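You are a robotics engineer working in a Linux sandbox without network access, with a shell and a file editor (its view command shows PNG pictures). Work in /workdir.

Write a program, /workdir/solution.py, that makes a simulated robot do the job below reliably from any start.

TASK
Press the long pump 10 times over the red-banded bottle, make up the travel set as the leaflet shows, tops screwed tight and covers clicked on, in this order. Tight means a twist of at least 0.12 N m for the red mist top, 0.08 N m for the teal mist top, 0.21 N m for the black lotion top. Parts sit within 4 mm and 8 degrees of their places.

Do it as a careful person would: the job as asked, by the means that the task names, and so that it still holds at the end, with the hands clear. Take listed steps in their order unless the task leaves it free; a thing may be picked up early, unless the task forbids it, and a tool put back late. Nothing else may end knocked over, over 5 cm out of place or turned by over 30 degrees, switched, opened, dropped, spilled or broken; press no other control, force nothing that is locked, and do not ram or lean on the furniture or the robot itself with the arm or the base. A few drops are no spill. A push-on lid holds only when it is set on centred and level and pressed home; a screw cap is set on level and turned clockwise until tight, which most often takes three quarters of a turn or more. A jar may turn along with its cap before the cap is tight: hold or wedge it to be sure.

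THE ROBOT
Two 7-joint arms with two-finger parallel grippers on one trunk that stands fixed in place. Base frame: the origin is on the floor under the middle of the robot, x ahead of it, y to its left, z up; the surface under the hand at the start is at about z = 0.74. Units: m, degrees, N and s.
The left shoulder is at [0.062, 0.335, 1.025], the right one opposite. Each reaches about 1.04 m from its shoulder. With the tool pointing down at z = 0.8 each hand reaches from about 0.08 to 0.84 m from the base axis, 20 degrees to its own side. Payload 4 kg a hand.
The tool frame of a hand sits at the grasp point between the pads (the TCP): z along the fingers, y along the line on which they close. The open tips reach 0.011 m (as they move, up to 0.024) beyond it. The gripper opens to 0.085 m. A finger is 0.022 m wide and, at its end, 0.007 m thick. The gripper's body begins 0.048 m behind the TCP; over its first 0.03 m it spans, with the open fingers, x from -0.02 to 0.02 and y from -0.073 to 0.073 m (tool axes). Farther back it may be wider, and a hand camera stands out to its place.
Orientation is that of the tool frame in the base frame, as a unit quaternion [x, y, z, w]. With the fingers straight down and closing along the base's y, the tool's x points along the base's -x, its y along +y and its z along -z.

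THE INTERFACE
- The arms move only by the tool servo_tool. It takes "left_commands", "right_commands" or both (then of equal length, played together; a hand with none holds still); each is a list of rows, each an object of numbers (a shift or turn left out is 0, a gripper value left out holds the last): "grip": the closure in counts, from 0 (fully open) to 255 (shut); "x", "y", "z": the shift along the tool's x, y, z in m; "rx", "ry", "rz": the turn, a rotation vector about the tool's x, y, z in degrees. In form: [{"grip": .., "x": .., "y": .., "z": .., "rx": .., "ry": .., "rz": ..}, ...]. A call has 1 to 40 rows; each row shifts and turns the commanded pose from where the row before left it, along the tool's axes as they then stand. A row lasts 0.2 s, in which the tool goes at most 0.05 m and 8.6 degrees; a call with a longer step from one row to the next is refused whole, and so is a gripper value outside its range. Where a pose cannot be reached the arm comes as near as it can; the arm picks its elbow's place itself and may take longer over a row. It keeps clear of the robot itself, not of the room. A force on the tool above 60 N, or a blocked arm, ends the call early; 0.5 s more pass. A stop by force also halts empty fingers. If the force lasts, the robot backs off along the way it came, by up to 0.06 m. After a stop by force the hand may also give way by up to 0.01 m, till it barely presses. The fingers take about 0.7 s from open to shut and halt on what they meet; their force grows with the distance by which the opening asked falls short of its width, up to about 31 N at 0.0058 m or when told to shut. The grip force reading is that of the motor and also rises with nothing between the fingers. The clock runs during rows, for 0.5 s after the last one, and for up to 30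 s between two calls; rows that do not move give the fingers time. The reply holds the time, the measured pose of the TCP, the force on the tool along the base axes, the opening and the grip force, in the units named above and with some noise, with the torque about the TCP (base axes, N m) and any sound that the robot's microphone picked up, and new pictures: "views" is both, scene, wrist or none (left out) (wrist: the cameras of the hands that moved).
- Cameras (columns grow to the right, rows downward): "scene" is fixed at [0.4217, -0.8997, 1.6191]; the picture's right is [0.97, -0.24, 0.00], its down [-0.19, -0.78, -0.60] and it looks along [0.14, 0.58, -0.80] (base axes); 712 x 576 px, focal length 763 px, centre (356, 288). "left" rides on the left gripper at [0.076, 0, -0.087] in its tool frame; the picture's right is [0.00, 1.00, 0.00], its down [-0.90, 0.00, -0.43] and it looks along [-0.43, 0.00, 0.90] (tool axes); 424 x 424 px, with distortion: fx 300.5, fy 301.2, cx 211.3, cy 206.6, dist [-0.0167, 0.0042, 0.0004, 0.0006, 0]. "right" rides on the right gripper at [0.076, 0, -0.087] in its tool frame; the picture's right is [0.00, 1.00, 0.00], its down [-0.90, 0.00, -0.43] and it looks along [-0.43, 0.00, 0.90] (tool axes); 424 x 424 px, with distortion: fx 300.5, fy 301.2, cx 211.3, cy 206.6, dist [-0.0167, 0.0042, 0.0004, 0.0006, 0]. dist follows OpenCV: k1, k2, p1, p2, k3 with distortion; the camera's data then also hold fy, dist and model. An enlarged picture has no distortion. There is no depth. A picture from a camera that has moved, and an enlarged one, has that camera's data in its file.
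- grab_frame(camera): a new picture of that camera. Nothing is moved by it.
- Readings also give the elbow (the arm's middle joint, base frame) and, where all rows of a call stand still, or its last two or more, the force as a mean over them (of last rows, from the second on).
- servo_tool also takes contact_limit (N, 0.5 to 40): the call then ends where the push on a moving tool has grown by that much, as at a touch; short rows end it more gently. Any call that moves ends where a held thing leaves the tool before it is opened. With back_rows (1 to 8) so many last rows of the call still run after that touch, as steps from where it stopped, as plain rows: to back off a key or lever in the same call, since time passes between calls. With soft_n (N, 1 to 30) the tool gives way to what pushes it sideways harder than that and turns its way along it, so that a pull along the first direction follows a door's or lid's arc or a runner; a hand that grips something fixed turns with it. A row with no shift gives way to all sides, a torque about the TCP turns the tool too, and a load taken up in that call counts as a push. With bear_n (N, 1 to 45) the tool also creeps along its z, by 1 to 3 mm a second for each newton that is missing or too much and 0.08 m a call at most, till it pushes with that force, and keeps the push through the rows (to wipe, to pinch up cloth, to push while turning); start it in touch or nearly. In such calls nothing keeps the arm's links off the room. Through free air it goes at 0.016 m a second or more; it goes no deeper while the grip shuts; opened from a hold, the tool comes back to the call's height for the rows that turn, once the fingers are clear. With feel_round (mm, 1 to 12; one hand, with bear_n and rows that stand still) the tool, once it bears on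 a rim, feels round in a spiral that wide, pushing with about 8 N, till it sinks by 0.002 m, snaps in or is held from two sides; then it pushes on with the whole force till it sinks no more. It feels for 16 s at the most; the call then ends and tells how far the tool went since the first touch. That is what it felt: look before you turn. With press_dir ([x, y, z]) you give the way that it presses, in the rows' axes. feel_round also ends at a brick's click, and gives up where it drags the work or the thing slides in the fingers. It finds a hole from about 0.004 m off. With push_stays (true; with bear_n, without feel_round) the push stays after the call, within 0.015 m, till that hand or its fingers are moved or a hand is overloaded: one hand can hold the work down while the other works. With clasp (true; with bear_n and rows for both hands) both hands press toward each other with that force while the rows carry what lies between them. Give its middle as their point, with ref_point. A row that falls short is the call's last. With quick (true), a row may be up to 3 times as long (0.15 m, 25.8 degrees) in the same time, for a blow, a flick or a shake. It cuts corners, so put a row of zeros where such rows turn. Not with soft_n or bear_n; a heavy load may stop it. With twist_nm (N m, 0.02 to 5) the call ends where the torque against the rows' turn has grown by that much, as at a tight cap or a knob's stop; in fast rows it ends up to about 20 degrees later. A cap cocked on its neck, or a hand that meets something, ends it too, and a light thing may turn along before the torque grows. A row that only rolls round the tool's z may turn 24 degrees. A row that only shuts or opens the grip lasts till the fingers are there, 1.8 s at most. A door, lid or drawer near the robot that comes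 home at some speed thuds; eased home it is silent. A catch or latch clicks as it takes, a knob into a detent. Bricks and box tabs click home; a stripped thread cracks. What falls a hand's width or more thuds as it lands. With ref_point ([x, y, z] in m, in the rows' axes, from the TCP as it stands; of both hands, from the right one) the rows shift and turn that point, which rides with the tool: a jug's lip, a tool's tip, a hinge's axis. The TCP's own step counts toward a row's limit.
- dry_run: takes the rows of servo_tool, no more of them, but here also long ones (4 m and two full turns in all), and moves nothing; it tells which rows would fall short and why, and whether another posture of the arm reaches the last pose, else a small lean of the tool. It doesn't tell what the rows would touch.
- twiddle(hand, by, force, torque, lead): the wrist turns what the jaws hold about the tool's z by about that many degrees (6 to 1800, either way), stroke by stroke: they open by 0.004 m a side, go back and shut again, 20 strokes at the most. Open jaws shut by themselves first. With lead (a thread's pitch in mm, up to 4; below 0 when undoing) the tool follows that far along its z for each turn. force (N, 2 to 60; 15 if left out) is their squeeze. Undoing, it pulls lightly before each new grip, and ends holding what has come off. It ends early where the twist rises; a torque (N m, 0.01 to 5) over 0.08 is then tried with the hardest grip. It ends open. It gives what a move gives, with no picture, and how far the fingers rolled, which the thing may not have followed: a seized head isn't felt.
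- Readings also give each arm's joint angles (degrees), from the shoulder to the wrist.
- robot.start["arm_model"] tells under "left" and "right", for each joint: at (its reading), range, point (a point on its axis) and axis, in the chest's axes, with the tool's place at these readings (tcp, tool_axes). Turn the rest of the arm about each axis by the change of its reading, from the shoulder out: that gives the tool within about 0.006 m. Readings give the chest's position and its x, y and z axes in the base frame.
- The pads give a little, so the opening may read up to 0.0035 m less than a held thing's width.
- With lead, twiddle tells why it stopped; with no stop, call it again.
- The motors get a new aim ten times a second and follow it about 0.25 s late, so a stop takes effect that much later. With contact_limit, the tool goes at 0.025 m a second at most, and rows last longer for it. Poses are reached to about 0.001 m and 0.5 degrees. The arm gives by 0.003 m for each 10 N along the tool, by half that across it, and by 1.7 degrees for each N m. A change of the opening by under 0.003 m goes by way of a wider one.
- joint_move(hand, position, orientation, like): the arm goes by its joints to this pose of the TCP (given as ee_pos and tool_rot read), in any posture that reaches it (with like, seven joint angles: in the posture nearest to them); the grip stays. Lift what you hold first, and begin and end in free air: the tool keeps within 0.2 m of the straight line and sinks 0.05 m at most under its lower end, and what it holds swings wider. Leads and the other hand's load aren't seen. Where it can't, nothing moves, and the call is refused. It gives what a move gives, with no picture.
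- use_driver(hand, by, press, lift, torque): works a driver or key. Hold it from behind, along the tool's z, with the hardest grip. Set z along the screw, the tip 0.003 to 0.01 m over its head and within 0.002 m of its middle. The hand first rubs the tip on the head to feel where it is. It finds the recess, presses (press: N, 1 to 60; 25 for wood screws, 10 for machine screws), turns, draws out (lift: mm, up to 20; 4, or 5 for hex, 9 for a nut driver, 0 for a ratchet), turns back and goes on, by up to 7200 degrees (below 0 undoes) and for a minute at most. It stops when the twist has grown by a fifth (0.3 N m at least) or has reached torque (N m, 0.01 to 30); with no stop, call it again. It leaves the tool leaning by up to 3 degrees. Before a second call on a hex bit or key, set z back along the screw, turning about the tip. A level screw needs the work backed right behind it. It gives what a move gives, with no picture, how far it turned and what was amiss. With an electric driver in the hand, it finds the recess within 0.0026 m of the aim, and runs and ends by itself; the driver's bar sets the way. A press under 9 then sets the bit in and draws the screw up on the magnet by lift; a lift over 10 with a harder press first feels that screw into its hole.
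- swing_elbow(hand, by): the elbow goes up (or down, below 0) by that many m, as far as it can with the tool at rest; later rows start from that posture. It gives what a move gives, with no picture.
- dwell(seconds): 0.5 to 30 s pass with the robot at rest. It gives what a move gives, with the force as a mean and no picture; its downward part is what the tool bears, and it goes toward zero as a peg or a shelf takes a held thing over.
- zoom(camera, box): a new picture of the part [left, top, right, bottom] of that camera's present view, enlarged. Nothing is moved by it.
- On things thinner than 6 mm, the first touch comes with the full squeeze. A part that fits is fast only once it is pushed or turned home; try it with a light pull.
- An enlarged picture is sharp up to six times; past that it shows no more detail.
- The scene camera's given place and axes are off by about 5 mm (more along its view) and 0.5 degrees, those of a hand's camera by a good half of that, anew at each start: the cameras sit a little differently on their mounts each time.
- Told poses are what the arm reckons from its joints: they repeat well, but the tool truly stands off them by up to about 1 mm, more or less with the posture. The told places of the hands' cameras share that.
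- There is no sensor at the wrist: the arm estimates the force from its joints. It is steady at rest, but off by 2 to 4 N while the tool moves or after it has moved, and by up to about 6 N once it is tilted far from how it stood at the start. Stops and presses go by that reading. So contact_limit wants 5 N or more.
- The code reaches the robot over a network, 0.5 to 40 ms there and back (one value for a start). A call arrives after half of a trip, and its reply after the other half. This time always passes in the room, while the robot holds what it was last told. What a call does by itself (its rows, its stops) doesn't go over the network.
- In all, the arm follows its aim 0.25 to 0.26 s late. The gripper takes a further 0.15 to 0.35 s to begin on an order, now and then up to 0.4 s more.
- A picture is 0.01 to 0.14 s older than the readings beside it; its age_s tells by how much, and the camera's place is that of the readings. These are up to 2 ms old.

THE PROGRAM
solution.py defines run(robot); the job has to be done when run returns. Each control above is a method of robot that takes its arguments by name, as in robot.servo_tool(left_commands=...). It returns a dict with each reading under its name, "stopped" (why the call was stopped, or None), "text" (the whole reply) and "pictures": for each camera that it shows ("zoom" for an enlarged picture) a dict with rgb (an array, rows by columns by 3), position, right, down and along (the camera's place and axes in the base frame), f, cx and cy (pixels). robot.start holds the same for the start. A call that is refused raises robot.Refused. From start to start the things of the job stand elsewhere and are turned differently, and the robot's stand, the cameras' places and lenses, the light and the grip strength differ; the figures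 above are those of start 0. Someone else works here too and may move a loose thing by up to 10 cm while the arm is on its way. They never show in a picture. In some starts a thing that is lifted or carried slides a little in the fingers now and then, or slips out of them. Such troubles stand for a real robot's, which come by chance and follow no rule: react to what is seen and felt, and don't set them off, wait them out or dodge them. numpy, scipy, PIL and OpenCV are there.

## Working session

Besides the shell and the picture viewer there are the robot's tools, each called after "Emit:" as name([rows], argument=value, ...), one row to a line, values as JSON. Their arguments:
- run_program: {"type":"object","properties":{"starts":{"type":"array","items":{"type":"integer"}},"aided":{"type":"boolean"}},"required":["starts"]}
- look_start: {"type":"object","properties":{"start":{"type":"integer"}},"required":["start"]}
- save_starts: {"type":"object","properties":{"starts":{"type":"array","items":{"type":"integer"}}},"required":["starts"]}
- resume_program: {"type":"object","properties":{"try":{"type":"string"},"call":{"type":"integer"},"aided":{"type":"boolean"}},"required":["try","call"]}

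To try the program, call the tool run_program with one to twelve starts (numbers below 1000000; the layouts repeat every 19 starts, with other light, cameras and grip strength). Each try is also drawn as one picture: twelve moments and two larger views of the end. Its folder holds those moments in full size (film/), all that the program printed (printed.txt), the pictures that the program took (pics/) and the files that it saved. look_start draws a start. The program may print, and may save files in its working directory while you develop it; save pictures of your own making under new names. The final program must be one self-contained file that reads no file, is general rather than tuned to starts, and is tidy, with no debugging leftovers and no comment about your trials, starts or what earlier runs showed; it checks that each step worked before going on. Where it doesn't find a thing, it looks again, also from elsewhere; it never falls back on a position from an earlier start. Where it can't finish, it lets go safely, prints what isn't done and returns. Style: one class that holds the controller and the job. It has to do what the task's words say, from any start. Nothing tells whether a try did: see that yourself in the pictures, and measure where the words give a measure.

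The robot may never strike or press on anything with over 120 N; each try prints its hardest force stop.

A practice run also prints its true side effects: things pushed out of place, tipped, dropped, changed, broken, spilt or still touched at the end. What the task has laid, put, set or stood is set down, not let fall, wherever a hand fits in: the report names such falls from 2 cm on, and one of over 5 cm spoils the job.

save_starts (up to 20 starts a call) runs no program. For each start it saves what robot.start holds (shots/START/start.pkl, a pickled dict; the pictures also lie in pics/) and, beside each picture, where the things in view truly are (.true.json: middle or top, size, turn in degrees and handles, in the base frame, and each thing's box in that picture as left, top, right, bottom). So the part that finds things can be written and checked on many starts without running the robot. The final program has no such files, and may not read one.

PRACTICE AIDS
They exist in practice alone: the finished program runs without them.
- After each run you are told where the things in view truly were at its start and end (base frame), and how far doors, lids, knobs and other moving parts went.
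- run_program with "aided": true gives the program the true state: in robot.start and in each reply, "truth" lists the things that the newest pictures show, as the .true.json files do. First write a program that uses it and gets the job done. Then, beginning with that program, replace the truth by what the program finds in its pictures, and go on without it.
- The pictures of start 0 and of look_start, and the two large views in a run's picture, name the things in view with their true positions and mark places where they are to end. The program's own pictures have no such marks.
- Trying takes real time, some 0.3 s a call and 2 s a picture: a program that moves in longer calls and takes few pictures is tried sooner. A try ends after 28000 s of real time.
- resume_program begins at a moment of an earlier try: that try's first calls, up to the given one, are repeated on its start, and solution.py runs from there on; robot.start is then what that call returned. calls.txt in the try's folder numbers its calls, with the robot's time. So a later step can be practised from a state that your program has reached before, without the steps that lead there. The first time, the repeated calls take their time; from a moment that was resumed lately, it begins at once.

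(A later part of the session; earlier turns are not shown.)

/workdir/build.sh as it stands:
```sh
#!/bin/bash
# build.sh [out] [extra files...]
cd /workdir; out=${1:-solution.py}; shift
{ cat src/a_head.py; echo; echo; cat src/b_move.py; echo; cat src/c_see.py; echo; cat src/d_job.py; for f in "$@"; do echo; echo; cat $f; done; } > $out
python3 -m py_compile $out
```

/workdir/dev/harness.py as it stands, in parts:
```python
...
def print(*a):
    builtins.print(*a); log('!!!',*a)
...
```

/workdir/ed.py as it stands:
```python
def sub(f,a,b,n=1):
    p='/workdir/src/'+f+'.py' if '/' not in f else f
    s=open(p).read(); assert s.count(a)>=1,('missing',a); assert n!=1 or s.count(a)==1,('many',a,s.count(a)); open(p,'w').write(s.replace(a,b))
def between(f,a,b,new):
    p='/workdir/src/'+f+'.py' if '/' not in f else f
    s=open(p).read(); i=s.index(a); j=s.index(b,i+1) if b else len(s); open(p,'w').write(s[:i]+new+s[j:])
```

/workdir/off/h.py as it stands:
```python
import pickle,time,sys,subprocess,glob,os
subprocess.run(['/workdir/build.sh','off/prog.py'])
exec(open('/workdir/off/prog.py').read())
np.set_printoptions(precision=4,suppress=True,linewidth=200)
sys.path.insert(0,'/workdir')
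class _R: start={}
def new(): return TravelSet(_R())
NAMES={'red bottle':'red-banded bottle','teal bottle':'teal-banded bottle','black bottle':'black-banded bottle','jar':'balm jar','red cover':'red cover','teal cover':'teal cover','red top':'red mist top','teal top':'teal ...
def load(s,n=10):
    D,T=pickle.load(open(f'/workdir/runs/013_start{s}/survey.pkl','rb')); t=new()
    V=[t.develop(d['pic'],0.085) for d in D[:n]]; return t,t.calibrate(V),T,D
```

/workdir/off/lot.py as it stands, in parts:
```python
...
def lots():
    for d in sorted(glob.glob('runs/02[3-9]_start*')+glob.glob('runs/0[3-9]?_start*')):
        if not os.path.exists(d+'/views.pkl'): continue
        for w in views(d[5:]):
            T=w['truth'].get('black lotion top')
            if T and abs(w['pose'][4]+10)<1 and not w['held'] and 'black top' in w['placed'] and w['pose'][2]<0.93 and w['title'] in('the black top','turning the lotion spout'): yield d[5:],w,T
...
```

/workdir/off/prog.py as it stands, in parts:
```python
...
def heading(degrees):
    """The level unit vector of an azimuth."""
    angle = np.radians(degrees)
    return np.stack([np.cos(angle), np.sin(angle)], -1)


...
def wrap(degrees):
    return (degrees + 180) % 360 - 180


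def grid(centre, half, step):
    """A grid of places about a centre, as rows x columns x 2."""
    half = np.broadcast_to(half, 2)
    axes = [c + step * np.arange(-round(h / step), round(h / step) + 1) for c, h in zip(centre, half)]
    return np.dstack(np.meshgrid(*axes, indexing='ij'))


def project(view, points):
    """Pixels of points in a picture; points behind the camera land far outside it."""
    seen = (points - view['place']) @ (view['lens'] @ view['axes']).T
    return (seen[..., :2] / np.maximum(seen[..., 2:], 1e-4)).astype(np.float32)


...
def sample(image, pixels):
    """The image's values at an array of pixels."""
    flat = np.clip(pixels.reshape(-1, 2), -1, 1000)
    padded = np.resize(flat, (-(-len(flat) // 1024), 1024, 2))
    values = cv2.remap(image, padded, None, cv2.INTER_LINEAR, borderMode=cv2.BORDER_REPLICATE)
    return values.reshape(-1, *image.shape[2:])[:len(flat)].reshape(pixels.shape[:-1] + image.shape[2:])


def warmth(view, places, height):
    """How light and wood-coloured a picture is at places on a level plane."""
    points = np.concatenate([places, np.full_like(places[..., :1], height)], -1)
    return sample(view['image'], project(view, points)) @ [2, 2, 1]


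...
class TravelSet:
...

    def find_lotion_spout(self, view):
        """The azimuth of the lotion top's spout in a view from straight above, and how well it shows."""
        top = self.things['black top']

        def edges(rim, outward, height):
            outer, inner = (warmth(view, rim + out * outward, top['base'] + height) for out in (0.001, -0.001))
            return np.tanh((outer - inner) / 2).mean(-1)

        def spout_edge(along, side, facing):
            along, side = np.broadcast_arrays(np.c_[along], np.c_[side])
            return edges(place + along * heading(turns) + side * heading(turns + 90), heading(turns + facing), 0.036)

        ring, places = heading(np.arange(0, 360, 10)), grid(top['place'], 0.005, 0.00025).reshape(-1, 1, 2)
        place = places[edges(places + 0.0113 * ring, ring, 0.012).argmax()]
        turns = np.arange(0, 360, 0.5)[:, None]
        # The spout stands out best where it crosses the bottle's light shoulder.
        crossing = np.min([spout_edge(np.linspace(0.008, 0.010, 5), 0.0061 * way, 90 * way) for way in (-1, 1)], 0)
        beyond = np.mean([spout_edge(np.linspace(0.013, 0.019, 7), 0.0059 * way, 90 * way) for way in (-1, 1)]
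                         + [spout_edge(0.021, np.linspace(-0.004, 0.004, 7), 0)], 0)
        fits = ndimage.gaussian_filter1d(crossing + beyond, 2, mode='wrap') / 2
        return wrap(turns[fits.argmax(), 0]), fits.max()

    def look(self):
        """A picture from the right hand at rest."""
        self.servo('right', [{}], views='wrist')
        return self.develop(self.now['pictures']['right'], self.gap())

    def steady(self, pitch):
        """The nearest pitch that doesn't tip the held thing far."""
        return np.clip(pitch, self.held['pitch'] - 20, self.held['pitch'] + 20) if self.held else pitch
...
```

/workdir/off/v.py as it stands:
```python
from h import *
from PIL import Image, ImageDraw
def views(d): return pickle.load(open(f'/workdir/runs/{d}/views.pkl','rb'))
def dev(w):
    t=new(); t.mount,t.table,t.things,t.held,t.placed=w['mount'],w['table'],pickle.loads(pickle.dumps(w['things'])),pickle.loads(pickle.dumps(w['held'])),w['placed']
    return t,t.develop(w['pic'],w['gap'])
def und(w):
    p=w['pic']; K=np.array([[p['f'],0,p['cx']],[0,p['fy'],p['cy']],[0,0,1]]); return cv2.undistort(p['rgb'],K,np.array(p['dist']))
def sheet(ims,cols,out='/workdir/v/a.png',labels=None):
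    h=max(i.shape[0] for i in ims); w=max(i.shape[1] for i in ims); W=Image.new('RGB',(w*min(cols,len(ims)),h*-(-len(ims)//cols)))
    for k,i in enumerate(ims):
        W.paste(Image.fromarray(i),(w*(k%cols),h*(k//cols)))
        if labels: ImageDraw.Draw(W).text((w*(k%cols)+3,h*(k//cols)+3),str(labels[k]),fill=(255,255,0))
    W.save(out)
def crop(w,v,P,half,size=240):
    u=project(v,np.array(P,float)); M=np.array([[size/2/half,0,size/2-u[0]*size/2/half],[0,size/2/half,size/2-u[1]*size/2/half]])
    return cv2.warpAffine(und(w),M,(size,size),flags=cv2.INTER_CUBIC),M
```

```bash
cd /workdir; tail -c +29001 src/d_job.py; cat dev/harness.py; cat off/lot.py; cat ed.py
```

```text
# ======================= development harness =======================
import builtins, pickle, time, traceback, base64, zlib
np.set_printoptions(precision=4, suppress=True, linewidth=220)
NAMES={'red bottle':'red-banded bottle','teal bottle':'teal-banded bottle','black bottle':'black-banded bottle','jar':'balm jar','red cover':'red cover','teal cover':'teal cover','red top':'red mist top','teal top':'teal mist top','black top':'black lotion top','caddy':'bamboo caddy','pump':'round sanitiser bottle','rack':'drying stand','leaflet':'travel set leaflet'}
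_log=open('log.txt','w')
def log(*a): builtins.print(*a,file=_log,flush=True)
def print(*a):
    builtins.print(*a); log('!!!',*a)
def extra(r): return [l for l in r['text'].split('\n') if l and not l.startswith(('left_','right_','chest','clock','right joints','left joints'))]
class Proxy:
    def __init__(s,robot,n=0):
        s.r=robot; s.start=robot.start; s.Refused=robot.Refused; s.n=n; s.T={}; s.seen={}; s.job=None; s.rel=None; s.take(robot.start)
    def take(s,r):
        for t in r.get('truth') or []:
            old=s.T.get(t['name']); s.T[t['name']]=t; s.seen[t['name']]=s.n
            j=s.job; held=j.held['name'] if j and j.held else None
            if held and NAMES[held]==t['name'] and 'right_ee_pos' in r:
                rel=Rotation.from_quat(r['right_tool_rot']).inv().apply(np.subtract(t['centre'],r['right_ee_pos']))
                if s.rel is None or s.rel[0] is not j.held: s.rel=(j.held,rel,t.get('tilt',0))
                elif np.linalg.norm(rel-s.rel[1])>0.003 or abs(t.get('tilt',0)-s.rel[2])>2:
                    log('      ~ IN HAND',t['name'],((rel-s.rel[1])*1000).round(1),t['centre'],'yaw',t.get('yaw'),'tilt',t.get('tilt')); s.rel=(j.held,rel,t.get('tilt',0))
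                continue
            if old and t['name'] in NAMES.values() and (np.linalg.norm(np.subtract(old['centre'],t['centre']))>0.004 or abs(old.get('tilt',0)-t.get('tilt',0))>3):
                log('      ~',t['name'],old['centre'],'->',t['centre'],'yaw',t.get('yaw'),'tilt',t.get('tilt'))
    def __getattr__(s,name):
        def call(**kw):
            s.n+=1
            try: r=getattr(s.r,name)(**kw)
            except s.Refused as e:
                log('  #%d %s REFUSED %s'%(s.n,name,str(e)[:200])); raise
            if name=='dry_run':
                if 'short' in r['text']: log('  #%d dry'%s.n,r['text'][:230].replace('\n',' '))
                return r
            h=kw.get('hand') or ('left' if 'left_commands' in kw else 'right')
            if h+'_ee_pos' in r:
                rows=kw.get(h+'_commands') or []
                R=Rotation.from_quat(r[h+'_tool_rot']); yaw=azimuth(R.apply([0,1,0]))-90; f=R.apply([0,0,1])
                opt=' '.join('%s=%s'%(k[:5],v) for k,v in kw.items() if k in('contact_limit','twist_nm','bear_n','feel_round','views'))
                log('  #%d %.1f %s%d %s'%(s.n,r['clock'],h[0] if name=='servo_tool' else name,len(rows),opt),np.array(r[h+'_ee_pos']),'y%.1f p%.1f'%(yaw%360,np.degrees(np.arctan2(f[:2]@heading(yaw),-f[2]))),'F',r[h+'_contact_force'],'Tz',r[h+'_ft_torque'][2],'g',r[h+'_finger_gap'],'j',np.round(r[h+'_joint angles']).astype(int).tolist(),(r['stopped'] or '')[:90],' '.join(e[:160] for e in extra(r) if not e.startswith('stopped')) if r['stopped'] or 'heard' in r['text'] or 'feel_round' in kw else '')
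            s.take(r); return r
        return call
def foot_of(t):
    c=np.array(t['centre']); return c
STATE=('mount','table','things','held','placed','way','clutter','table_edge','presses')
class Dev(TravelSet):
    def __init__(s,robot):
        super().__init__(robot); s.views=[]; s.depth=0; s.title=''
    def state(s): return {k:getattr(s,k) for k in s.__dict__ if k not in('robot','now','shapes','views','depth','title')}
    def look(s):
        v=super().look()
        s.views.append(dict(n=s.robot.n,title=s.title,pic=s.now['pictures']['right'],gap=s.gap(),pose=s.pose(),frame=s.frame(),held=pickle.loads(pickle.dumps(s.held)),things=pickle.loads(pickle.dumps(s.things)),truth={k:t for k,t in s.robot.T.items() if s.robot.seen[k]==s.robot.n},mount=s.mount,table=s.table,placed=list(s.placed)))
        return v
    def err(s,name,place=None):
        t=s.robot.T.get(NAMES.get(name))
        if not t or name not in s.things: return ''
        p=s.things[name]['place'] if place is None else place
        return '%s err %s tilt %s z %s/%.4f yaw %s/%.0f (age %d)'%(name,((p-t['centre'][:2])*1000).round(1),t.get('tilt'),t.get('foot_top_z'),s.things[name]['base'],t.get('yaw'),wrap(s.things[name]['yaw']),s.robot.n-s.robot.seen[t['name']])
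    def spot(s,name,views,centre,half):
        s.fits=[]; ok=super().spot(name,views,centre,half); log('    spot',ok,'fit %.2f'%max(s.fits or [0]),s.err(name) or name); return ok
    def sharpen(s,*a):
        r=super().sharpen(*a); s.fits=getattr(s,'fits',[])+[r[1]]; return r
    def inspect_load(s,view):
        n=s.held['name']; f0=s.held['foot']; s.fits=[0]; super().inspect_load(view); log('    load',s.err(n),'slid %.1f'%(1000*np.linalg.norm(s.held['foot']-f0)),'seen',(s.held['seen']*1000).round(1))
    def sight(s,slot,goal,*a):
        p=goal['place'].copy(); super().sight(slot,goal,*a); log('    sight shift',((goal['place']-p)*1000).round(1),'fit %.2f'%max(s.fits[1:]),goal['place'])
    def release(s,*a,**k):
        n=s.held['name']; super().release(*a,**k); log('    released',s.err(n))
    def find_spout(s,views,place):
        r=super().find_spout(views,place); t=s.robot.T.get('long pump')
        log('    spout',r,azimuth(np.subtract(t['centre'],t['handles'][0])) if t else ''); return r
    def find_lotion_spout(s,view):
        r=super().find_lotion_spout(view); T=s.robot.T; log('    lotion',wrap(r[0]),'%.2f'%r[1],'true',T.get(NAMES['black top'],{}).get('yaw'),'caddy',T.get(NAMES['caddy'],{}).get('yaw'),wrap(s.things['caddy']['yaw'])); return r
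    def lower(s,place,base,*a):
        r=super().lower(place,base,*a); log('    lower left %.4f'%r,s.err(s.held['name'])); return r
    def feel_in(s,*a):
        n=s.robot.n; super().feel_in(*a); log('    felt in',s.robot.n-n-1)
    def tops(s,tint):
        T=s.robot.T; a,b=T.get(NAMES[tint+' top'],{}),T.get(NAMES[tint+' bottle'],{})
        return 'rel %.0f top %s bot %s dz %.1f tilt %s'%(wrap(a.get('yaw',0)-b.get('yaw',0)),a.get('yaw'),b.get('yaw'),1000*(a['centre'][2]-b['centre'][2]),b.get('tilt')) if a and b else ''
    def turn(s,degrees,*a,**k):
        ap=lambda:s.frame()[0][2]-s.frame('left')[0][2]
        tint=s.held['name'].split()[0]; a0=ap(); t0=s.tops(tint); F=s.now['right_contact_force'][2]; r=super().turn(degrees,*a,**k)
        log('    turned %.0f creep %.2f Fz %.1f->%.1f |'%(r,1000*(ap()-a0),F,s.now['right_contact_force'][2]),t0 if abs(degrees-30)<1e-6 else '','=>',s.tops(tint)); return r
    def nudge(s,shift,*a,**k):
        ap=lambda:s.frame()[0][2]-s.frame('left')[0][2]
        a0=ap(); r=super().nudge(shift,*a,**k)
        if shift[2]==TRIAL_PULL: log('    pulled %.2f'%(1000*(ap()-a0)),'grip',s.now['right_gripper_force'],s.now['left_gripper_force'])
        return r
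    def candidates(s,views,shape,base,centre,half):
        r=super().candidates(views,shape,base,centre,half)
        if s.title=='checking the set' and half==0.004: log('    check',((r[0][0]-centre)*1000).round(1),'fit %.2f'%r[0][1])
        return r
    def work_spot(s):
        r=super().work_spot(); log('    work spot',r); return r
    def save(s):
        pickle.dump(s.views,open('views.pkl','wb'))
    def steps(s):
        def wrapped(i,title,step):
            def go():
                s.title=title; t0=time.process_time()
                log('== %d %s  call %d clock %.1f'%(i,title,s.robot.n,s.now['clock']))
                if not hasattr(s,'mark%d'%i):
                    setattr(s,'mark%d'%i,1); pickle.dump((s.robot.n,{k:v for k,v in s.state().items() if not k.startswith('mark')}),open('state%02d.pkl'%i,'wb'))
                try: step()
                except RuntimeError: raise
                except Exception: log(traceback.format_exc()); raise
                finally: log('   cpu %.1f'%(time.process_time()-t0)); s.save()
            return go
        return [(t,wrapped(i,t,f)) for i,(t,f) in enumerate(super().steps())][FIRST:LAST]
FIRST,LAST,RESUME=0,99,None
def begin(robot):
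    n,state=pickle.loads(zlib.decompress(base64.b64decode(RESUME))) if RESUME else (0,{})
    job=Dev(Proxy(robot,n)); job.__dict__.update(state); job.robot.job=job; return job
def run(robot):
    job=begin(robot)
    try: job.work()
    except Exception: log(traceback.format_exc()); raise
    finally: job.save()
from v import *
def lots():
    for d in sorted(glob.glob('runs/02[3-9]_start*')+glob.glob('runs/0[3-9]?_start*')):
        if not os.path.exists(d+'/views.pkl'): continue
        for w in views(d[5:]):
            T=w['truth'].get('black lotion top')
            if T and abs(w['pose'][4]+10)<1 and not w['held'] and 'black top' in w['placed'] and w['pose'][2]<0.93 and w['title'] in('the black top','turning the lotion spout'): yield d[5:],w,T
if __name__=='__main__':
    L=list(lots()); pickle.dump(L,open('off/lots.pkl','wb')); ims=[];lab=[]
    for d,w,T in L:
        if w['title']!='the black top': continue
        t,v=dev(w); top=t.things['black top']; r=t.find_lotion_spout(v)
        if r[1]<0.235:
            im,M=crop(w,v,np.r_[top['place'],top['base']+0.03],60,300)
            ims.append(im); lab.append('%s hand %.0f true %s est %.0f %.2f'%(d[9:],w['pose'][3],T.get('yaw'),*r))
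    sheet(ims,5,labels=lab)
def sub(f,a,b,n=1):
    p='/workdir/src/'+f+'.py' if '/' not in f else f
    s=open(p).read(); assert s.count(a)>=1,('missing',a); assert n!=1 or s.count(a)==1,('many',a,s.count(a)); open(p,'w').write(s.replace(a,b))
def between(f,a,b,new):
    p='/workdir/src/'+f+'.py' if '/' not in f else f
    s=open(p).read(); i=s.index(a); j=s.index(b,i+1) if b else len(s); open(p,'w').write(s[:i]+new+s[j:])
```

```bash
cd /workdir; cat off/v.py; cat st.py; grep -n "pulled\|turned\|!!!\|~ " runs/024_start28/log.txt | cut -c1-170 | head -70
```

```text
from h import *
from PIL import Image, ImageDraw
def views(d): return pickle.load(open(f'/workdir/runs/{d}/views.pkl','rb'))
def dev(w):
    t=new(); t.mount,t.table,t.things,t.held,t.placed=w['mount'],w['table'],pickle.loads(pickle.dumps(w['things'])),pickle.loads(pickle.dumps(w['held'])),w['placed']
    return t,t.develop(w['pic'],w['gap'])
def und(w):
    p=w['pic']; K=np.array([[p['f'],0,p['cx']],[0,p['fy'],p['cy']],[0,0,1]]); return cv2.undistort(p['rgb'],K,np.array(p['dist']))
def sheet(ims,cols,out='/workdir/v/a.png',labels=None):
    h=max(i.shape[0] for i in ims); w=max(i.shape[1] for i in ims); W=Image.new('RGB',(w*min(cols,len(ims)),h*-(-len(ims)//cols)))
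    for k,i in enumerate(ims):
        W.paste(Image.fromarray(i),(w*(k%cols),h*(k//cols)))
        if labels: ImageDraw.Draw(W).text((w*(k%cols)+3,h*(k//cols)+3),str(labels[k]),fill=(255,255,0))
    W.save(out)
def crop(w,v,P,half,size=240):
    u=project(v,np.array(P,float)); M=np.array([[size/2/half,0,size/2-u[0]*size/2/half],[0,size/2/half,size/2-u[1]*size/2/half]])
    return cv2.warpAffine(und(w),M,(size,size),flags=cv2.INTER_CUBIC),M
import re,sys,glob
for d in sys.argv[1:]:
    L=open(d+'/log.txt').read().split('\n'); out=[]; pulled=None
    for l in L:
        if l.startswith('== ') and 'top' in l: out.append('|'+l.split()[3][0])
        m=re.search(r'pulled (\S+)',l)
        if m: pulled=float(m[1]); continue
        m=re.search(r'turned (\S+) creep (\S+).*\| rel (\S+) top \S+ bot (\S+).*=> rel (\S+) top \S+ bot (\S+)',l)
        if m and pulled is not None:
            w=lambda a:(a+180)%360-180
            out.append('[p%.1f c%.1f th%.0f b%.0f]'%(pulled,float(m[2]),w(float(m[3])-float(m[5])),w(float(m[4])-float(m[6])))); pulled=None
        m=re.search(r'lotion (\S+) (\S+) true (\S+)',l)
        if m and m[3]!='None': out.append('L%+.0f/%s'%((float(m[1])-float(m[3])+180)%360-180,m[2][1:]))
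        m=re.search(r'felt in (\S+)',l)
        if m: out.append('f'+m[1])
        m=re.search(r'check \[(.*)\] fit (\S+)',l)
        if m: out.append('k%.1f/%s'%(max(abs(float(x)) for x in m[1].split()),m[2][1:]))
    print(d.split('_')[-1],' '.join(out))
135:      ~ IN HAND red-banded bottle [14.6  3.6 85.1] [0.646, -0.471, 0.785] yaw 28.0 tilt 0
137:!!! the red bottle: the red bottle slipped out of the fingers
151:!!! the red bottle: the red bottle has been moved
278:!!! the red top: the red top did not go in
305:    turned 180 creep -1.10 Fz 4.3->6.7 |  => rel -49 top -21.0 bot 28.0 dz 11.0 tilt 0
314:    turned 180 creep -1.60 Fz 0.7->5.2 |  => rel 131 top 159.0 bot 28.0 dz 10.0 tilt 0
323:    turned 165 creep -1.50 Fz 0.0->5.2 |  => rel -34 top -6.0 bot 28.0 dz 8.0 tilt 0
332:      ~ red-banded bottle [0.364, -0.379, 0.791] -> [0.365, -0.38, 0.807] yaw 28.0 tilt 0
333:    pulled 14.40 grip 29.1 28.6
335:!!! the red top: the red top is not on its thread
337:      ~ red-banded bottle [0.365, -0.38, 0.807] -> [0.364, -0.382, 0.849] yaw 25.0 tilt 3
338:      ~ IN HAND red mist top [ 0.   2.3 29.8] [0.364, -0.381, 0.858] yaw -8.0 tilt 3
340:      ~ red-banded bottle [0.364, -0.382, 0.849] -> [0.366, -0.382, 0.857] yaw 26.0 tilt 3
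342:!!! the red top: the left hand fell short: None
345:      ~ red-banded bottle [0.366, -0.382, 0.856] -> [0.357, -0.393, 0.856] yaw 26.0 tilt 3
349:      ~ red-banded bottle [0.357, -0.394, 0.856] -> [0.375, -0.381, 0.9] yaw -167.0 tilt 22
350:      ~ IN HAND red mist top [-1.  -0.5  0.5] [0.373, -0.383, 0.908] yaw 159.0 tilt 22
353:      ~ red-banded bottle [0.375, -0.381, 0.901] -> [0.426, -0.388, 0.909] yaw -116.0 tilt 11
354:      ~ IN HAND red mist top [0.5 0.6 0.5] [0.426, -0.39, 0.917] yaw -150.0 tilt 12
357:      ~ red-banded bottle [0.426, -0.388, 0.909] -> [0.426, -0.343, 0.918] yaw -46.0 tilt 9
358:      ~ IN HAND red mist top [ 0.2 -0.5 -0.1] [0.425, -0.342, 0.926] yaw -80.0 tilt 9
362:      ~ red-banded bottle [0.426, -0.343, 0.918] -> [0.379, -0.604, 0.969] yaw 136.0 tilt 11
365:      ~ red-banded bottle [0.379, -0.604, 0.969] -> [0.594, -0.519, 0.953] yaw 153.0 tilt 22
366:      ~ IN HAND red mist top [-0.9 -0.  -0.1] [0.591, -0.519, 0.961] yaw 120.0 tilt 22
369:      ~ red-banded bottle [0.594, -0.519, 0.954] -> [0.572, -0.391, 0.942] yaw 164.0 tilt 21
372:      ~ red-banded bottle [0.572, -0.392, 0.943] -> [0.488, -0.228, 0.973] yaw -136.0 tilt 21
375:      ~ red-banded bottle [0.488, -0.228, 0.973] -> [0.57, -0.328, 0.963] yaw -136.0 tilt 22
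378:      ~ red-banded bottle [0.57, -0.328, 0.963] -> [0.497, -0.407, 0.962] yaw -116.0 tilt 21
381:      ~ red-banded bottle [0.498, -0.407, 0.962] -> [0.515, -0.501, 0.989] yaw -31.0 tilt 16
382:      ~ IN HAND red mist top [ 0.5 -0.1  0.3] [0.517, -0.501, 0.997] yaw -64.0 tilt 16
385:      ~ red-banded bottle [0.515, -0.501, 0.99] -> [0.536, -0.367, 0.99] yaw -15.0 tilt 16
388:      ~ red-banded bottle [0.536, -0.367, 0.99] -> [0.443, -0.06, 0.958] yaw 65.0 tilt 2
389:      ~ IN HAND red mist top [0.1 0.  0.1] [0.442, -0.06, 0.965] yaw 31.0 tilt 2
392:      ~ red-banded bottle [0.443, -0.06, 0.957] -> [0.566, -0.512, 0.983] yaw 64.0 tilt 21
393:      ~ IN HAND red mist top [ 0.5  0.2 -0.1] [0.565, -0.509, 0.99] yaw 30.0 tilt 21
396:      ~ red-banded bottle [0.565, -0.512, 0.983] -> [0.691, -0.451, 0.952] yaw 79.0 tilt 21
400:      ~ red-banded bottle [0.691, -0.45, 0.952] -> [0.366, -0.381, 0.887] yaw 25.0 tilt 2
401:      ~ IN HAND red mist top [-0.1 -0.1 -0.8] [0.366, -0.381, 0.895] yaw -9.0 tilt 2
409:!!! the red top: the left hand missed the bottle
413:      ~ red-banded bottle [0.366, -0.381, 0.887] -> [0.68, -0.19, 0.866] yaw 65.0 tilt 2
416:!!! the red top: the red top met something on its way down
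419:      ~ red-banded bottle [0.68, -0.189, 0.866] -> [0.357, -0.394, 0.887] yaw 26.0 tilt 2
423:      ~ red-banded bottle [0.357, -0.394, 0.887] -> [0.378, -0.383, 0.9] yaw -168.0 tilt 21
424:      ~ IN HAND red mist top [-0.6 -1.7  0.6] [0.376, -0.385, 0.907] yaw 158.0 tilt 21
427:      ~ red-banded bottle [0.378, -0.383, 0.9] -> [0.429, -0.387, 0.91] yaw -116.0 tilt 11
428:      ~ IN HAND red mist top [0.4 0.3 0.3] [0.429, -0.388, 0.917] yaw -150.0 tilt 11
431:      ~ red-banded bottle [0.429, -0.386, 0.91] -> [0.43, -0.343, 0.919] yaw -47.0 tilt 10
435:      ~ red-banded bottle [0.43, -0.343, 0.919] -> [0.376, -0.605, 0.968] yaw 134.0 tilt 11
438:      ~ red-banded bottle [0.377, -0.604, 0.968] -> [0.593, -0.519, 0.952] yaw 153.0 tilt 20
439:      ~ IN HAND red mist top [-0.5  0.2 -0.4] [0.59, -0.519, 0.96] yaw 120.0 tilt 20
442:      ~ red-banded bottle [0.592, -0.519, 0.953] -> [0.571, -0.393, 0.943] yaw 164.0 tilt 21
445:      ~ red-banded bottle [0.571, -0.393, 0.943] -> [0.49, -0.229, 0.973] yaw -137.0 tilt 20
448:      ~ red-banded bottle [0.49, -0.229, 0.972] -> [0.571, -0.33, 0.963] yaw -137.0 tilt 21
451:      ~ red-banded bottle [0.57, -0.329, 0.963] -> [0.5, -0.408, 0.962] yaw -116.0 tilt 20
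454:      ~ red-banded bottle [0.5, -0.408, 0.962] -> [0.516, -0.499, 0.989] yaw -31.0 tilt 15
455:      ~ IN HAND red mist top [ 0.6  0.1 -0.4] [0.518, -0.499, 0.997] yaw -65.0 tilt 15
458:      ~ red-banded bottle [0.516, -0.499, 0.989] -> [0.535, -0.365, 0.991] yaw -16.0 tilt 15
461:      ~ red-banded bottle [0.535, -0.366, 0.991] -> [0.443, -0.06, 0.956] yaw 65.0 tilt 1
462:      ~ IN HAND red mist top [0.2 0.7 0. ] [0.443, -0.06, 0.964] yaw 31.0 tilt 1
465:      ~ red-banded bottle [0.443, -0.06, 0.955] -> [0.563, -0.512, 0.985] yaw 63.0 tilt 21
466:      ~ IN HAND red mist top [ 0.5 -0.9  0.8] [0.562, -0.509, 0.992] yaw 30.0 tilt 21
469:      ~ red-banded bottle [0.563, -0.512, 0.985] -> [0.69, -0.451, 0.951] yaw 78.0 tilt 20
473:      ~ red-banded bottle [0.69, -0.45, 0.952] -> [0.368, -0.381, 0.897] yaw 25.0 tilt 1
474:      ~ IN HAND red mist top [ 0.7  0.6 -0.9] [0.368, -0.381, 0.905] yaw -9.0 tilt 1
483:!!! the red top: the left hand missed the bottle
487:      ~ red-banded bottle [0.368, -0.381, 0.896] -> [0.679, -0.189, 0.875] yaw 64.0 tilt 1
490:      ~ red-banded bottle [0.677, -0.19, 0.874] -> [0.678, -0.189, 0.868] yaw 64.0 tilt 1
505:      ~ red-banded bottle [0.678, -0.189, 0.866] -> [0.674, -0.188, 0.866] yaw 64.0 tilt 0
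508:      ~ IN HAND red mist top [-1.8 -2.9 -0.6] [0.678, -0.188, 0.874] yaw 30.0 tilt 1
510:      ~ red-banded bottle [0.679, -0.188, 0.866] -> [0.673, -0.188, 0.866] yaw 64.0 tilt 1
```

```bash
cd /workdir; sed -n 322,342p runs/024_start28/log.txt | cut -c1-200; sed -n 128,140p runs/024_start28/log.txt | cut -c1-200; python3 st.py runs/024_start{12,13,14}
```

```text
  #275 426.3 r23 twist=0.5 [ 0.3644 -0.3786  0.8521] y64.7 p-0.0 F [-3.0, 1.9, 5.2] Tz 0.1 g 0.0224 j [46, 49, 90, 129, -56, 66, -40]  
    turned 165 creep -1.50 Fz 0.0->5.2 |  => rel -34 top -6.0 bot 28.0 dz 8.0 tilt 0
  #276 427.4 r1  [ 0.3644 -0.379   0.8512] y64.7 p0.4 F [-1.4, 3.1, 2.4] Tz 0.03 g 0.0356 j [46, 49, 90, 130, -56, 65, -39]  
  #277 428.5 r3  [ 0.3642 -0.379   0.8968] y64.8 p0.5 F [-2.9, 0.0, 0.2] Tz -0.08 g 0.0356 j [51, 44, 97, 126, -48, 70, -45]  
    released red top err [ 0.1 -0.1] tilt 0 z [0.753, 0.846]/0.8274 yaw -6.0/-24 (age 0)
  #279 434.2 r25  [ 0.3639 -0.3789  0.8981] y229.8 p0.6 F [-1.2, -2.1, -0.1] Tz -0.06 g 0.0356 j [36, 17, 55, 125, -19, 46, 82]  
  #280 436.6 r9 conta=7 [ 0.364  -0.3787  0.854 ] y229.7 p-0.0 F [-0.7, 0.2, 1.2] Tz -0.03 g 0.0356 j [28, 23, 50, 129, -29, 40, 91]  
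  #281 437.3 r1  [ 0.3639 -0.3789  0.8539] y230.2 p0.0 F [-0.6, -0.1, 1.1] Tz -0.02 g 0.0356 j [29, 23, 50, 129, -28, 39, 91]  
  #282 438.4 r1  [ 0.3639 -0.3789  0.8539] y230.2 p0.0 F [-1.0, 0.3, 0.7] Tz 0.04 g 0.0229 j [29, 23, 50, 129, -28, 39, 91]  
  #283 439.5 r3  [ 0.3643 -0.3795  0.8696] y230.2 p-0.0 F [-0.8, 0.7, -1.2] Tz -0.06 g 0.0229 j [31, 21, 52, 128, -25, 41, 88]  
      ~ red-banded bottle [0.364, -0.379, 0.791] -> [0.365, -0.38, 0.807] yaw 28.0 tilt 0
    pulled 14.40 grip 29.1 28.6
   cpu 0.9
!!! the red top: the red top is not on its thread
  #284 441.6 r8  [ 0.3617 -0.3792  0.9424] y230.3 p0.0 F [-1.9, 1.0, -21.0] Tz -0.08 g 0.0125 j [42, 11, 60, 121, -12, 54, 75]  
      ~ red-banded bottle [0.365, -0.38, 0.807] -> [0.364, -0.382, 0.849] yaw 25.0 tilt 3
      ~ IN HAND red mist top [ 0.   2.3 29.8] [0.364, -0.381, 0.858] yaw -8.0 tilt 3
  #285 444.1 l1  [ 0.3609 -0.3737  0.8256] y119.9 p-82.3 F [0.3, 0.5, -0.1] Tz 0.25 g 0.0385 j [65, 70, -9, 98, -10, -71, 11]  
      ~ red-banded bottle [0.364, -0.382, 0.849] -> [0.366, -0.382, 0.857] yaw 26.0 tilt 3
  #286 445.4 l4  [ 0.3303 -0.3216  0.81  ] y119.9 p-79.6 F [0.1, -0.7, -0.1] Tz 0.33 g 0.0385 j [65, 69, -10, 109, -11, -79, 10]  
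!!! the red top: the left hand fell short: None
  #109 174.0 r1  [ 0.6361 -0.4527  0.8511] y290.0 p50.1 F [0.0, 2.1, -0.2] Tz -0.02 g 0.0476 j [40, 59, 51, 96, 16, 30, 85]  
  #110 177.1 r13 conta=7 [ 0.6522 -0.497   0.8114] y289.9 p49.9 F [-2.5, 2.8, 0.2] Tz 0.27 g 0.0476 j [34, 63, 49, 94, 16, 24, 84]  
  #111 177.8 r1  [ 0.6513 -0.4958  0.8124] y290.0 p49.9 F [-2.6, 1.9, 0.4] Tz 0.31 g 0.0476 j [34, 63, 49, 94, 16, 24, 84]  
  #112 179.2 r1  [ 0.6512 -0.4959  0.8125] y290.0 p49.9 F [-2.5, 1.2, 0.6] Tz 0.32 g 0.0307 j [34, 63, 49, 94, 16, 24, 84]  
  #113 179.9 r1 views=wrist [ 0.6512 -0.4959  0.8125] y290.0 p49.9 F [-2.5, 1.1, 0.6] Tz 0.32 g 0.0307 j [34, 63, 49, 94, 16, 24, 84]  
  #114 180.7 r1  [ 0.6518 -0.4967  0.827 ] y290.0 p50.1 F [-1.7, 2.7, -1.7] Tz 0.12 g 0.0307 j [34, 62, 49, 94, 17, 26, 85]  
  #116 182.7 r23  [ 0.6208 -0.4124  0.8773] y290.0 p50.1 F [-2.2, 3.2, 2.4] Tz 0.02 g 0.0 j [46, 55, 51, 96, 17, 36, 83] stopped in row 7 (right hand): the held thing left the tool; the commanded pose
      ~ IN HAND red-banded bottle [14.6  3.6 85.1] [0.646, -0.471, 0.785] yaw 28.0 tilt 0
   cpu 0.8
!!! the red bottle: the red bottle slipped out of the fingers
== 3 the red bottle  call 116 clock 182.7
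  #118 184.4 r1  [ 0.6319 -0.4438  0.8583] y290.0 p50.1 F [-1.8, 2.9, 1.2] Tz 0.09 g 0.0473 j [42, 57, 50, 96, 18, 31, 84]  
  #119 185.1 r1 views=wrist [ 0.6319 -0.4437  0.8582] y290.0 p50.1 F [-1.7, 2.7, 1.2] Tz 0.08 g 0.0473 j [42, 57, 50, 96, 18, 31, 84]  
start12 |r [p0.3 c-0.2 th29 b0] [p0.1 c-0.3 th29 b0] [p0.4 c-0.2 th30 b0] [p0.5 c-0.3 th30 b0] [p0.3 c0.0 th30 b0] [p0.1 c-0.1 th30 b0] [p0.1 c0.8 th15 b4] |t f3 [p-0.1 c0.5 th15 b1] [p0.3 c1.2 th0 b1] |b f1 L-2/.31 [p0.1 c0.2 th16 b0] L-0/.29 [p0.3 c1.0 th1 b2] L-1/.56 L-2/.55 k0.9/.86 k0.8/.79 k1.2/.62 k1.6/.50
start13 |r [p0.2 c0.7 th16 b0] [p0.3 c1.6 th1 b0] |t [p0.3 c0.6 th16 b2] [p0.1 c1.6 th0 b16] |b f1 L-3/.21 [p0.1 c0.7 th17 b5] L-3/.20 [p0.9 c1.1 th1 b2] L-1/.49 L-2/.49 k1.3/.62 k0.2/.79 k0.9/.55 k0.7/.53
start14 |r [p-0.1 c1.5 th15 b1] |t [p0.6 c1.7 th17 b0] |b L-0/.23 [p0.6 c1.3 th13 b0] L-1/.49 L+0/.61 f10 k0.4/.65 k0.9/.77 k0.5/.66 k2.1/.59
```

```bash
cd /workdir; export PYTHONPATH=$PYTHONPATH:off OMP_NUM_THREADS=1; cat off/h.py | head -40; cat > off/q.py <<'E'
from v import *
L=pickle.load(open('off/lots.pkl','rb')); print(len(L))
ims=[];lab=[]
for d,w,T in L:
    t,v=dev(w); top=t.things['black top']; r=t.find_lotion_spout(v)
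    e=wrap(r[0]-T['yaw']); 
    if w['title']=='the black top': print(d[9:],'err %.0f fit %.2f prior %.0f'%(e,r[1],wrap(top['yaw']-T['yaw'])),end=' | ')
    if abs(e)>10:
        # polar unwrap at spout height
        rr=np.arange(0.0,0.026,0.00015)[:,None,None]; a=T['yaw']+np.arange(-180,180,0.5)
        P=np.array(T['centre'][:2])*0+top['place']+rr*heading(a)
        pts=np.dstack([P,np.full(P.shape[:2],top['base']+0.036)])
        im=sample(und(w).astype(np.float32),project(v,pts)); ims.append(np.clip(im*1.3,0,255).astype(np.uint8)); lab.append(d[9:]+' e%.0f'%e)
sheet(ims,2,labels=lab)
E
python3 off/q.py
```

```text
import pickle,time,sys,subprocess,glob,os
subprocess.run(['/workdir/build.sh','off/prog.py'])
exec(open('/workdir/off/prog.py').read())
np.set_printoptions(precision=4,suppress=True,linewidth=200)
sys.path.insert(0,'/workdir')
class _R: start={}
def new(): return TravelSet(_R())
NAMES={'red bottle':'red-banded bottle','teal bottle':'teal-banded bottle','black bottle':'black-banded bottle','jar':'balm jar','red cover':'red cover','teal cover':'teal cover','red top':'red mist top','teal top':'teal mist top','black top':'black lotion top','caddy':'bamboo caddy','pump':'round sanitiser bottle'}
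def load(s,n=10):
    D,T=pickle.load(open(f'/workdir/runs/013_start{s}/survey.pkl','rb')); t=new()
    V=[t.develop(d['pic'],0.085) for d in D[:n]]; return t,t.calibrate(V),T,D
53
10 err -2 fit 0.25 prior 11 | 10 err 0 fit 0.30 prior -26 | 12 err -2 fit 0.31 prior 1 | 12 err -0 fit 0.29 prior -16 | 13 err -3 fit 0.21 prior -0 | 13 err -3 fit 0.20 prior -12 | 14 err -0 fit 0.23 prior 0 | 15 err 2 fit 0.41 prior 1 | 16 err -2 fit 0.22 prior -0 | 16 err -0 fit 0.25 prior -16 | 17 err 138 fit 0.19 prior 0 | 17 err -7 fit 0.34 prior 138 | 18 err -0 fit 0.30 prior 0 | 20 err -2 fit 0.28 prior -0 | 20 err -2 fit 0.30 prior -16 | 21 err -2 fit 0.26 prior 1 | 21 err -3 fit 0.25 prior -23 | 23 err -2 fit 0.18 prior 0 | 23 err 157 fit 0.16 prior -16 | 23 err 156 fit 0.16 prior -16 | 23 err -2 fit 0.33 prior -16 | 25 err 124 fit 0.17 prior -17 | 25 err 120 fit 0.18 prior -17 | 25 err 0 fit 0.31 prior 120 | 25 err 142 fit 0.19 prior -7 | 
```

View /workdir/v/a.png

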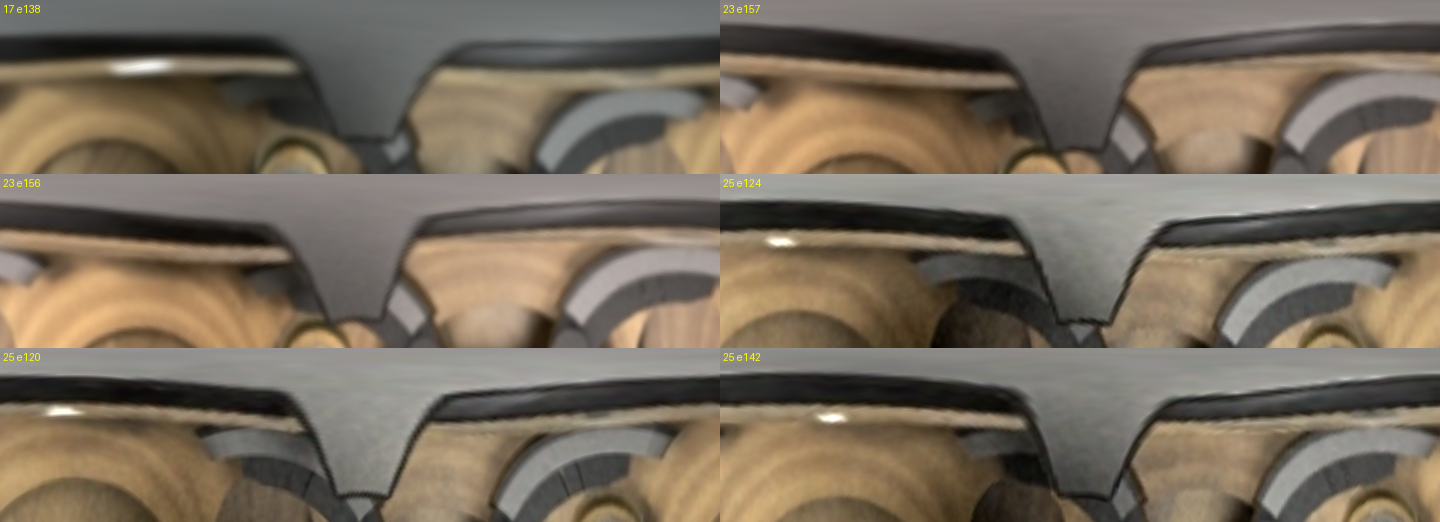

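```bash
cd /workdir; export PYTHONPATH=$PYTHONPATH:off OMP_NUM_THREADS=1; python3 - <<'E'
from ed import *
between('c_see',"    def find_lotion_spout","    def look(self)",'''    def find_lotion_spout(self, view):
        """The azimuth of the lotion top's spout in a view from straight above, and how well it shows."""
        top = self.things['black top']

        def edges(rim, outward, height):
            outer, inner = (warmth(view, rim + out * outward, top['base'] + height) for out in (0.001, -0.001))
            return np.tanh((outer - inner) / 2).mean(-1)

        def spout_edge(along, side, facing):
            along, side = np.broadcast_arrays(np.c_[along], np.c_[side])
            return edges(place + along * heading(turns) + side * heading(turns + 90), heading(turns + facing), 0.036)

        ring, places = heading(np.arange(0, 360, 10)), grid(top['place'], 0.005, 0.00025).reshape(-1, 1, 2)
        place = places[edges(places + 0.0113 * ring, ring, 0.012).argmax()]
        turns = np.arange(0, 360, 0.5)[:, None]
        crossing = np.min([spout_edge(np.linspace(0.008, 0.010, 5), 0.0061 * way, 90 * way) for way in (-1, 1)], 0)
        beyond = np.mean([spout_edge(np.linspace(0.013, 0.019, 7), 0.0059 * way, 90 * way) for way in (-1, 1)]
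                         + [spout_edge(0.021, np.linspace(-0.004, 0.004, 7), 0)], 0)
        fits = ndimage.gaussian_filter1d(crossing + beyond, 2, mode='wrap') / 2

        # The bottle's shoulder shows as a wood-coloured ring, which only the spout breaks.
        shoulder = place + np.c_[np.linspace(0.0115, 0.0145, 7)] * heading(turns)
        tint = warmth(view, shoulder, top['base'], (1, 1, 0)).max(1)
        breaks = ndimage.uniform_filter1d(np.median(tint) - tint, 110, mode='wrap')
        best = np.where(np.abs(wrap(turns[:, 0] - turns[breaks.argmax()])) < 15, fits, -1).argmax()
        DBG.append((wrap(turns[breaks.argmax(),0]),breaks.max(),breaks[np.abs(wrap(turns[:, 0] - turns[breaks.argmax()]))>60].max(),fits[best]))
        return wrap(turns[best, 0]), breaks.max()

''')
sub('a_head','''def warmth(view, places, height):
    """How light and wood-coloured a picture is at places on a level plane."""
    points = np.concatenate([places, np.full_like(places[..., :1], height)], -1)
    return sample(view['image'], project(view, points)) @ [2, 2, 1]''','''def warmth(view, places, height, weights=(2, 2, 1)):
    """How wood-coloured and light a picture is at places on a level plane."""
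    points = np.concatenate([places, np.full_like(places[..., :1], height)], -1)
    return sample(view['image'], project(view, points)) @ weights''')
E
cat > off/q.py <<'E'
from v import *
import h; h.DBG=DBG=[]
L=pickle.load(open('off/lots.pkl','rb')); print(len(L))
for d,w,T in L:
    t,v=dev(w); top=t.things['black top']; r=t.find_lotion_spout(v); g=DBG[-1]
    print(d[9:],w['title'][:5],'err %.0f coarse %.0f  %.2f/%.2f fit %.2f'%(wrap(r[0]-T['yaw']),wrap(g[0]-T['yaw']),*g[1:]),end=' | ')
E
python3 off/q.py
```

```text
53
10 the b err -2 coarse 2  0.24/0.06 fit 0.25 | 10 the b err 0 coarse -0  0.28/0.09 fit 0.30 | 10 turni err -0 coarse -2  0.31/0.08 fit 0.47 | 10 turni err -1 coarse -6  0.31/0.05 fit 0.46 | 12 the b err -2 coarse -0  0.34/0.17 fit 0.31 | 12 the b err -0 coarse -0  0.33/0.17 fit 0.29 | 12 turni err -1 coarse -4  0.32/0.06 fit 0.56 | 12 turni err -2 coarse -0  0.36/0.07 fit 0.55 | 13 the b err -3 coarse -6  0.31/0.11 fit 0.21 | 13 the b err -3 coarse -4  0.33/0.13 fit 0.20 | 13 turni err -1 coarse 2  0.40/0.02 fit 0.49 | 13 turni err -2 coarse -2  0.35/0.05 fit 0.49 | 14 the b err -0 coarse -4  0.28/0.09 fit 0.23 | 14 turni err -1 coarse 0  0.38/0.02 fit 0.49 | 14 turni err 0 coarse -4  0.32/0.04 fit 0.61 | 15 the b err 2 coarse -2  0.22/0.10 fit 0.41 | 15 turni err -2 coarse 0  0.30/0.04 fit 0.44 | 15 turni err -2 coarse 2  0.31/0.04 fit 0.47 | 16 the b err -2 coarse -2  0.33/0.12 fit 0.22 | 16 the b err -0 coarse -0  0.34/0.13 fit 0.25 | 16 turni err -2 coarse -2  0.37/0.06 fit 0.55 | 17 the b err -1 coarse -4  0.31/0.07 fit 0.11 | 17 the b err -7 coarse -4  0.31/0.06 fit 0.34 | 17 turni err -2 coarse 1  0.33/0.09 fit 0.48 | 17 turni err 1 coarse 3  0.37/0.11 fit 0.43 | 17 turni err 2 coarse 0  0.39/0.08 fit 0.47 | 18 the b err -0 coarse 1  0.34/0.11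 fit 0.30 | 18 turni err 0 coarse -2  0.44/0.06 fit 0.53 | 18 turni err -1 coarse 0  0.38/0.05 fit 0.52 | 20 the b err -2 coarse -2  0.33/0.10 fit 0.28 | 20 the b err -2 coarse -2  0.34/0.10 fit 0.30 | 20 turni err -2 coarse -0  0.39/0.04 fit 0.50 | 20 turni err -2 coarse 2  0.34/0.04 fit 0.50 | 20 turni err 0 coarse 0  0.37/0.07 fit 0.51 | 20 turni err 1 coarse 0  0.38/0.07 fit 0.51 | 21 the b err -2 coarse -1  0.35/0.16 fit 0.26 | 21 the b err -3 coarse -2  0.35/0.16 fit 0.25 | 21 turni err -0 coarse 0  0.38/0.04 fit 0.49 | 21 turni err 0 coarse 2  0.37/0.04 fit 0.53 | 23 the b err -2 coarse -2  0.29/0.06 fit 0.18 | 23 the b err -4 coarse -2  0.32/0.07 fit 0.13 | 23 the b err -4 coarse -2  0.32/0.08 fit 0.14 | 23 the b err -2 coarse 0  0.15/0.14 fit 0.33 | 23 turni err -2 coarse 2  0.39/0.06 fit 0.42 | 23 turni err -2 coarse -3  0.35/0.05 fit 0.40 | 23 turni err 2 coarse 6  0.35/0.05 fit 0.47 | 23 turni err 2 coarse 5  0.36/0.04 fit 0.45 | 25 the b err -2 coarse -2  0.28/0.11 fit 0.11 | 25 the b err -2 coarse -4  0.29/0.10 fit 0.15 | 25 the b err 0 coarse 2  0.30/0.07 fit 0.31 | 25 the b err -2 coarse -2  0.31/0.15 fit 0.13 | 25 turni err -0 coarse 2  0.35/0.05 fit 0.53 | 25 turni err -2 coarse -2  0.33/0.06 fit 0.48 | 
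```

```bash
cd /workdir; export PYTHONPATH=$PYTHONPATH:off OMP_NUM_THREADS=1; sed -i 's/DBG.append(.*/DBG.append((fits,breaks,tint,place))/' src/c_see.py
cat > off/q.py <<'E'
from v import *
import h; h.DBG=DBG=[]
L=pickle.load(open('off/lots.pkl','rb')); print(len(L)); turns=np.arange(0,360,.5); ims=[];lab=[]; R=[]
for d,w,T in L:
    t,v=dev(w); top=t.things['black top']; r=t.find_lotion_spout(v); f,b,tint,place=DBG[-1]
    near=np.abs(wrap(turns-T['yaw']))<25
    R.append([[(f+k*b)[near].max(),(f+k*b)[~near].max(),wrap(turns[(f+k*b).argmax()]-T['yaw'])] for k in (1,2,3)])
    if b.max()<0.25 or b[np.abs(wrap(turns-T['yaw']))>60].max()>.155:
        rr=np.arange(0.0,0.026,0.00015)[:,None,None]; a=T['yaw']+np.arange(-180,180,0.5)
        P=place[0]+rr*heading(a)
        pts=np.dstack([P,np.full(P.shape[:2],top['base'])])
        im=np.clip(sample(und(w).astype(np.float32),project(v,pts))*1.3,0,255).astype(np.uint8); im[[76,97],::6]=(255,0,0); ims.append(im); lab.append(d[9:]+' %.2f'%b.max())
R=np.array(R)
for k in range(3): print('min best',R[:,k,0].min(),'max other',R[:,k,1].max(),'min margin',(R[:,k,0]-R[:,k,1]).min(),'err',np.abs(R[:,k,2]).max(), 'turning err',np.abs(R[[w['title'][0:2]=='tu' for d,w,T in L],k,2]).max())
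sheet(ims,2,labels=lab)
E
python3 off/q.py
```

```text
53
min best 0.3932479299103546 max other 0.32836084613084104 min margin 0.10415960838536031 err 7.0 turning err 2.5
min best 0.6325918874868249 max other 0.6097695865089504 min margin 0.26838576541289794 err 6.5 turning err 3.0
min best 0.782612734016604 max other 0.9036112902234146 min margin 0.30303579406736597 err 6.5 turning err 3.0
```

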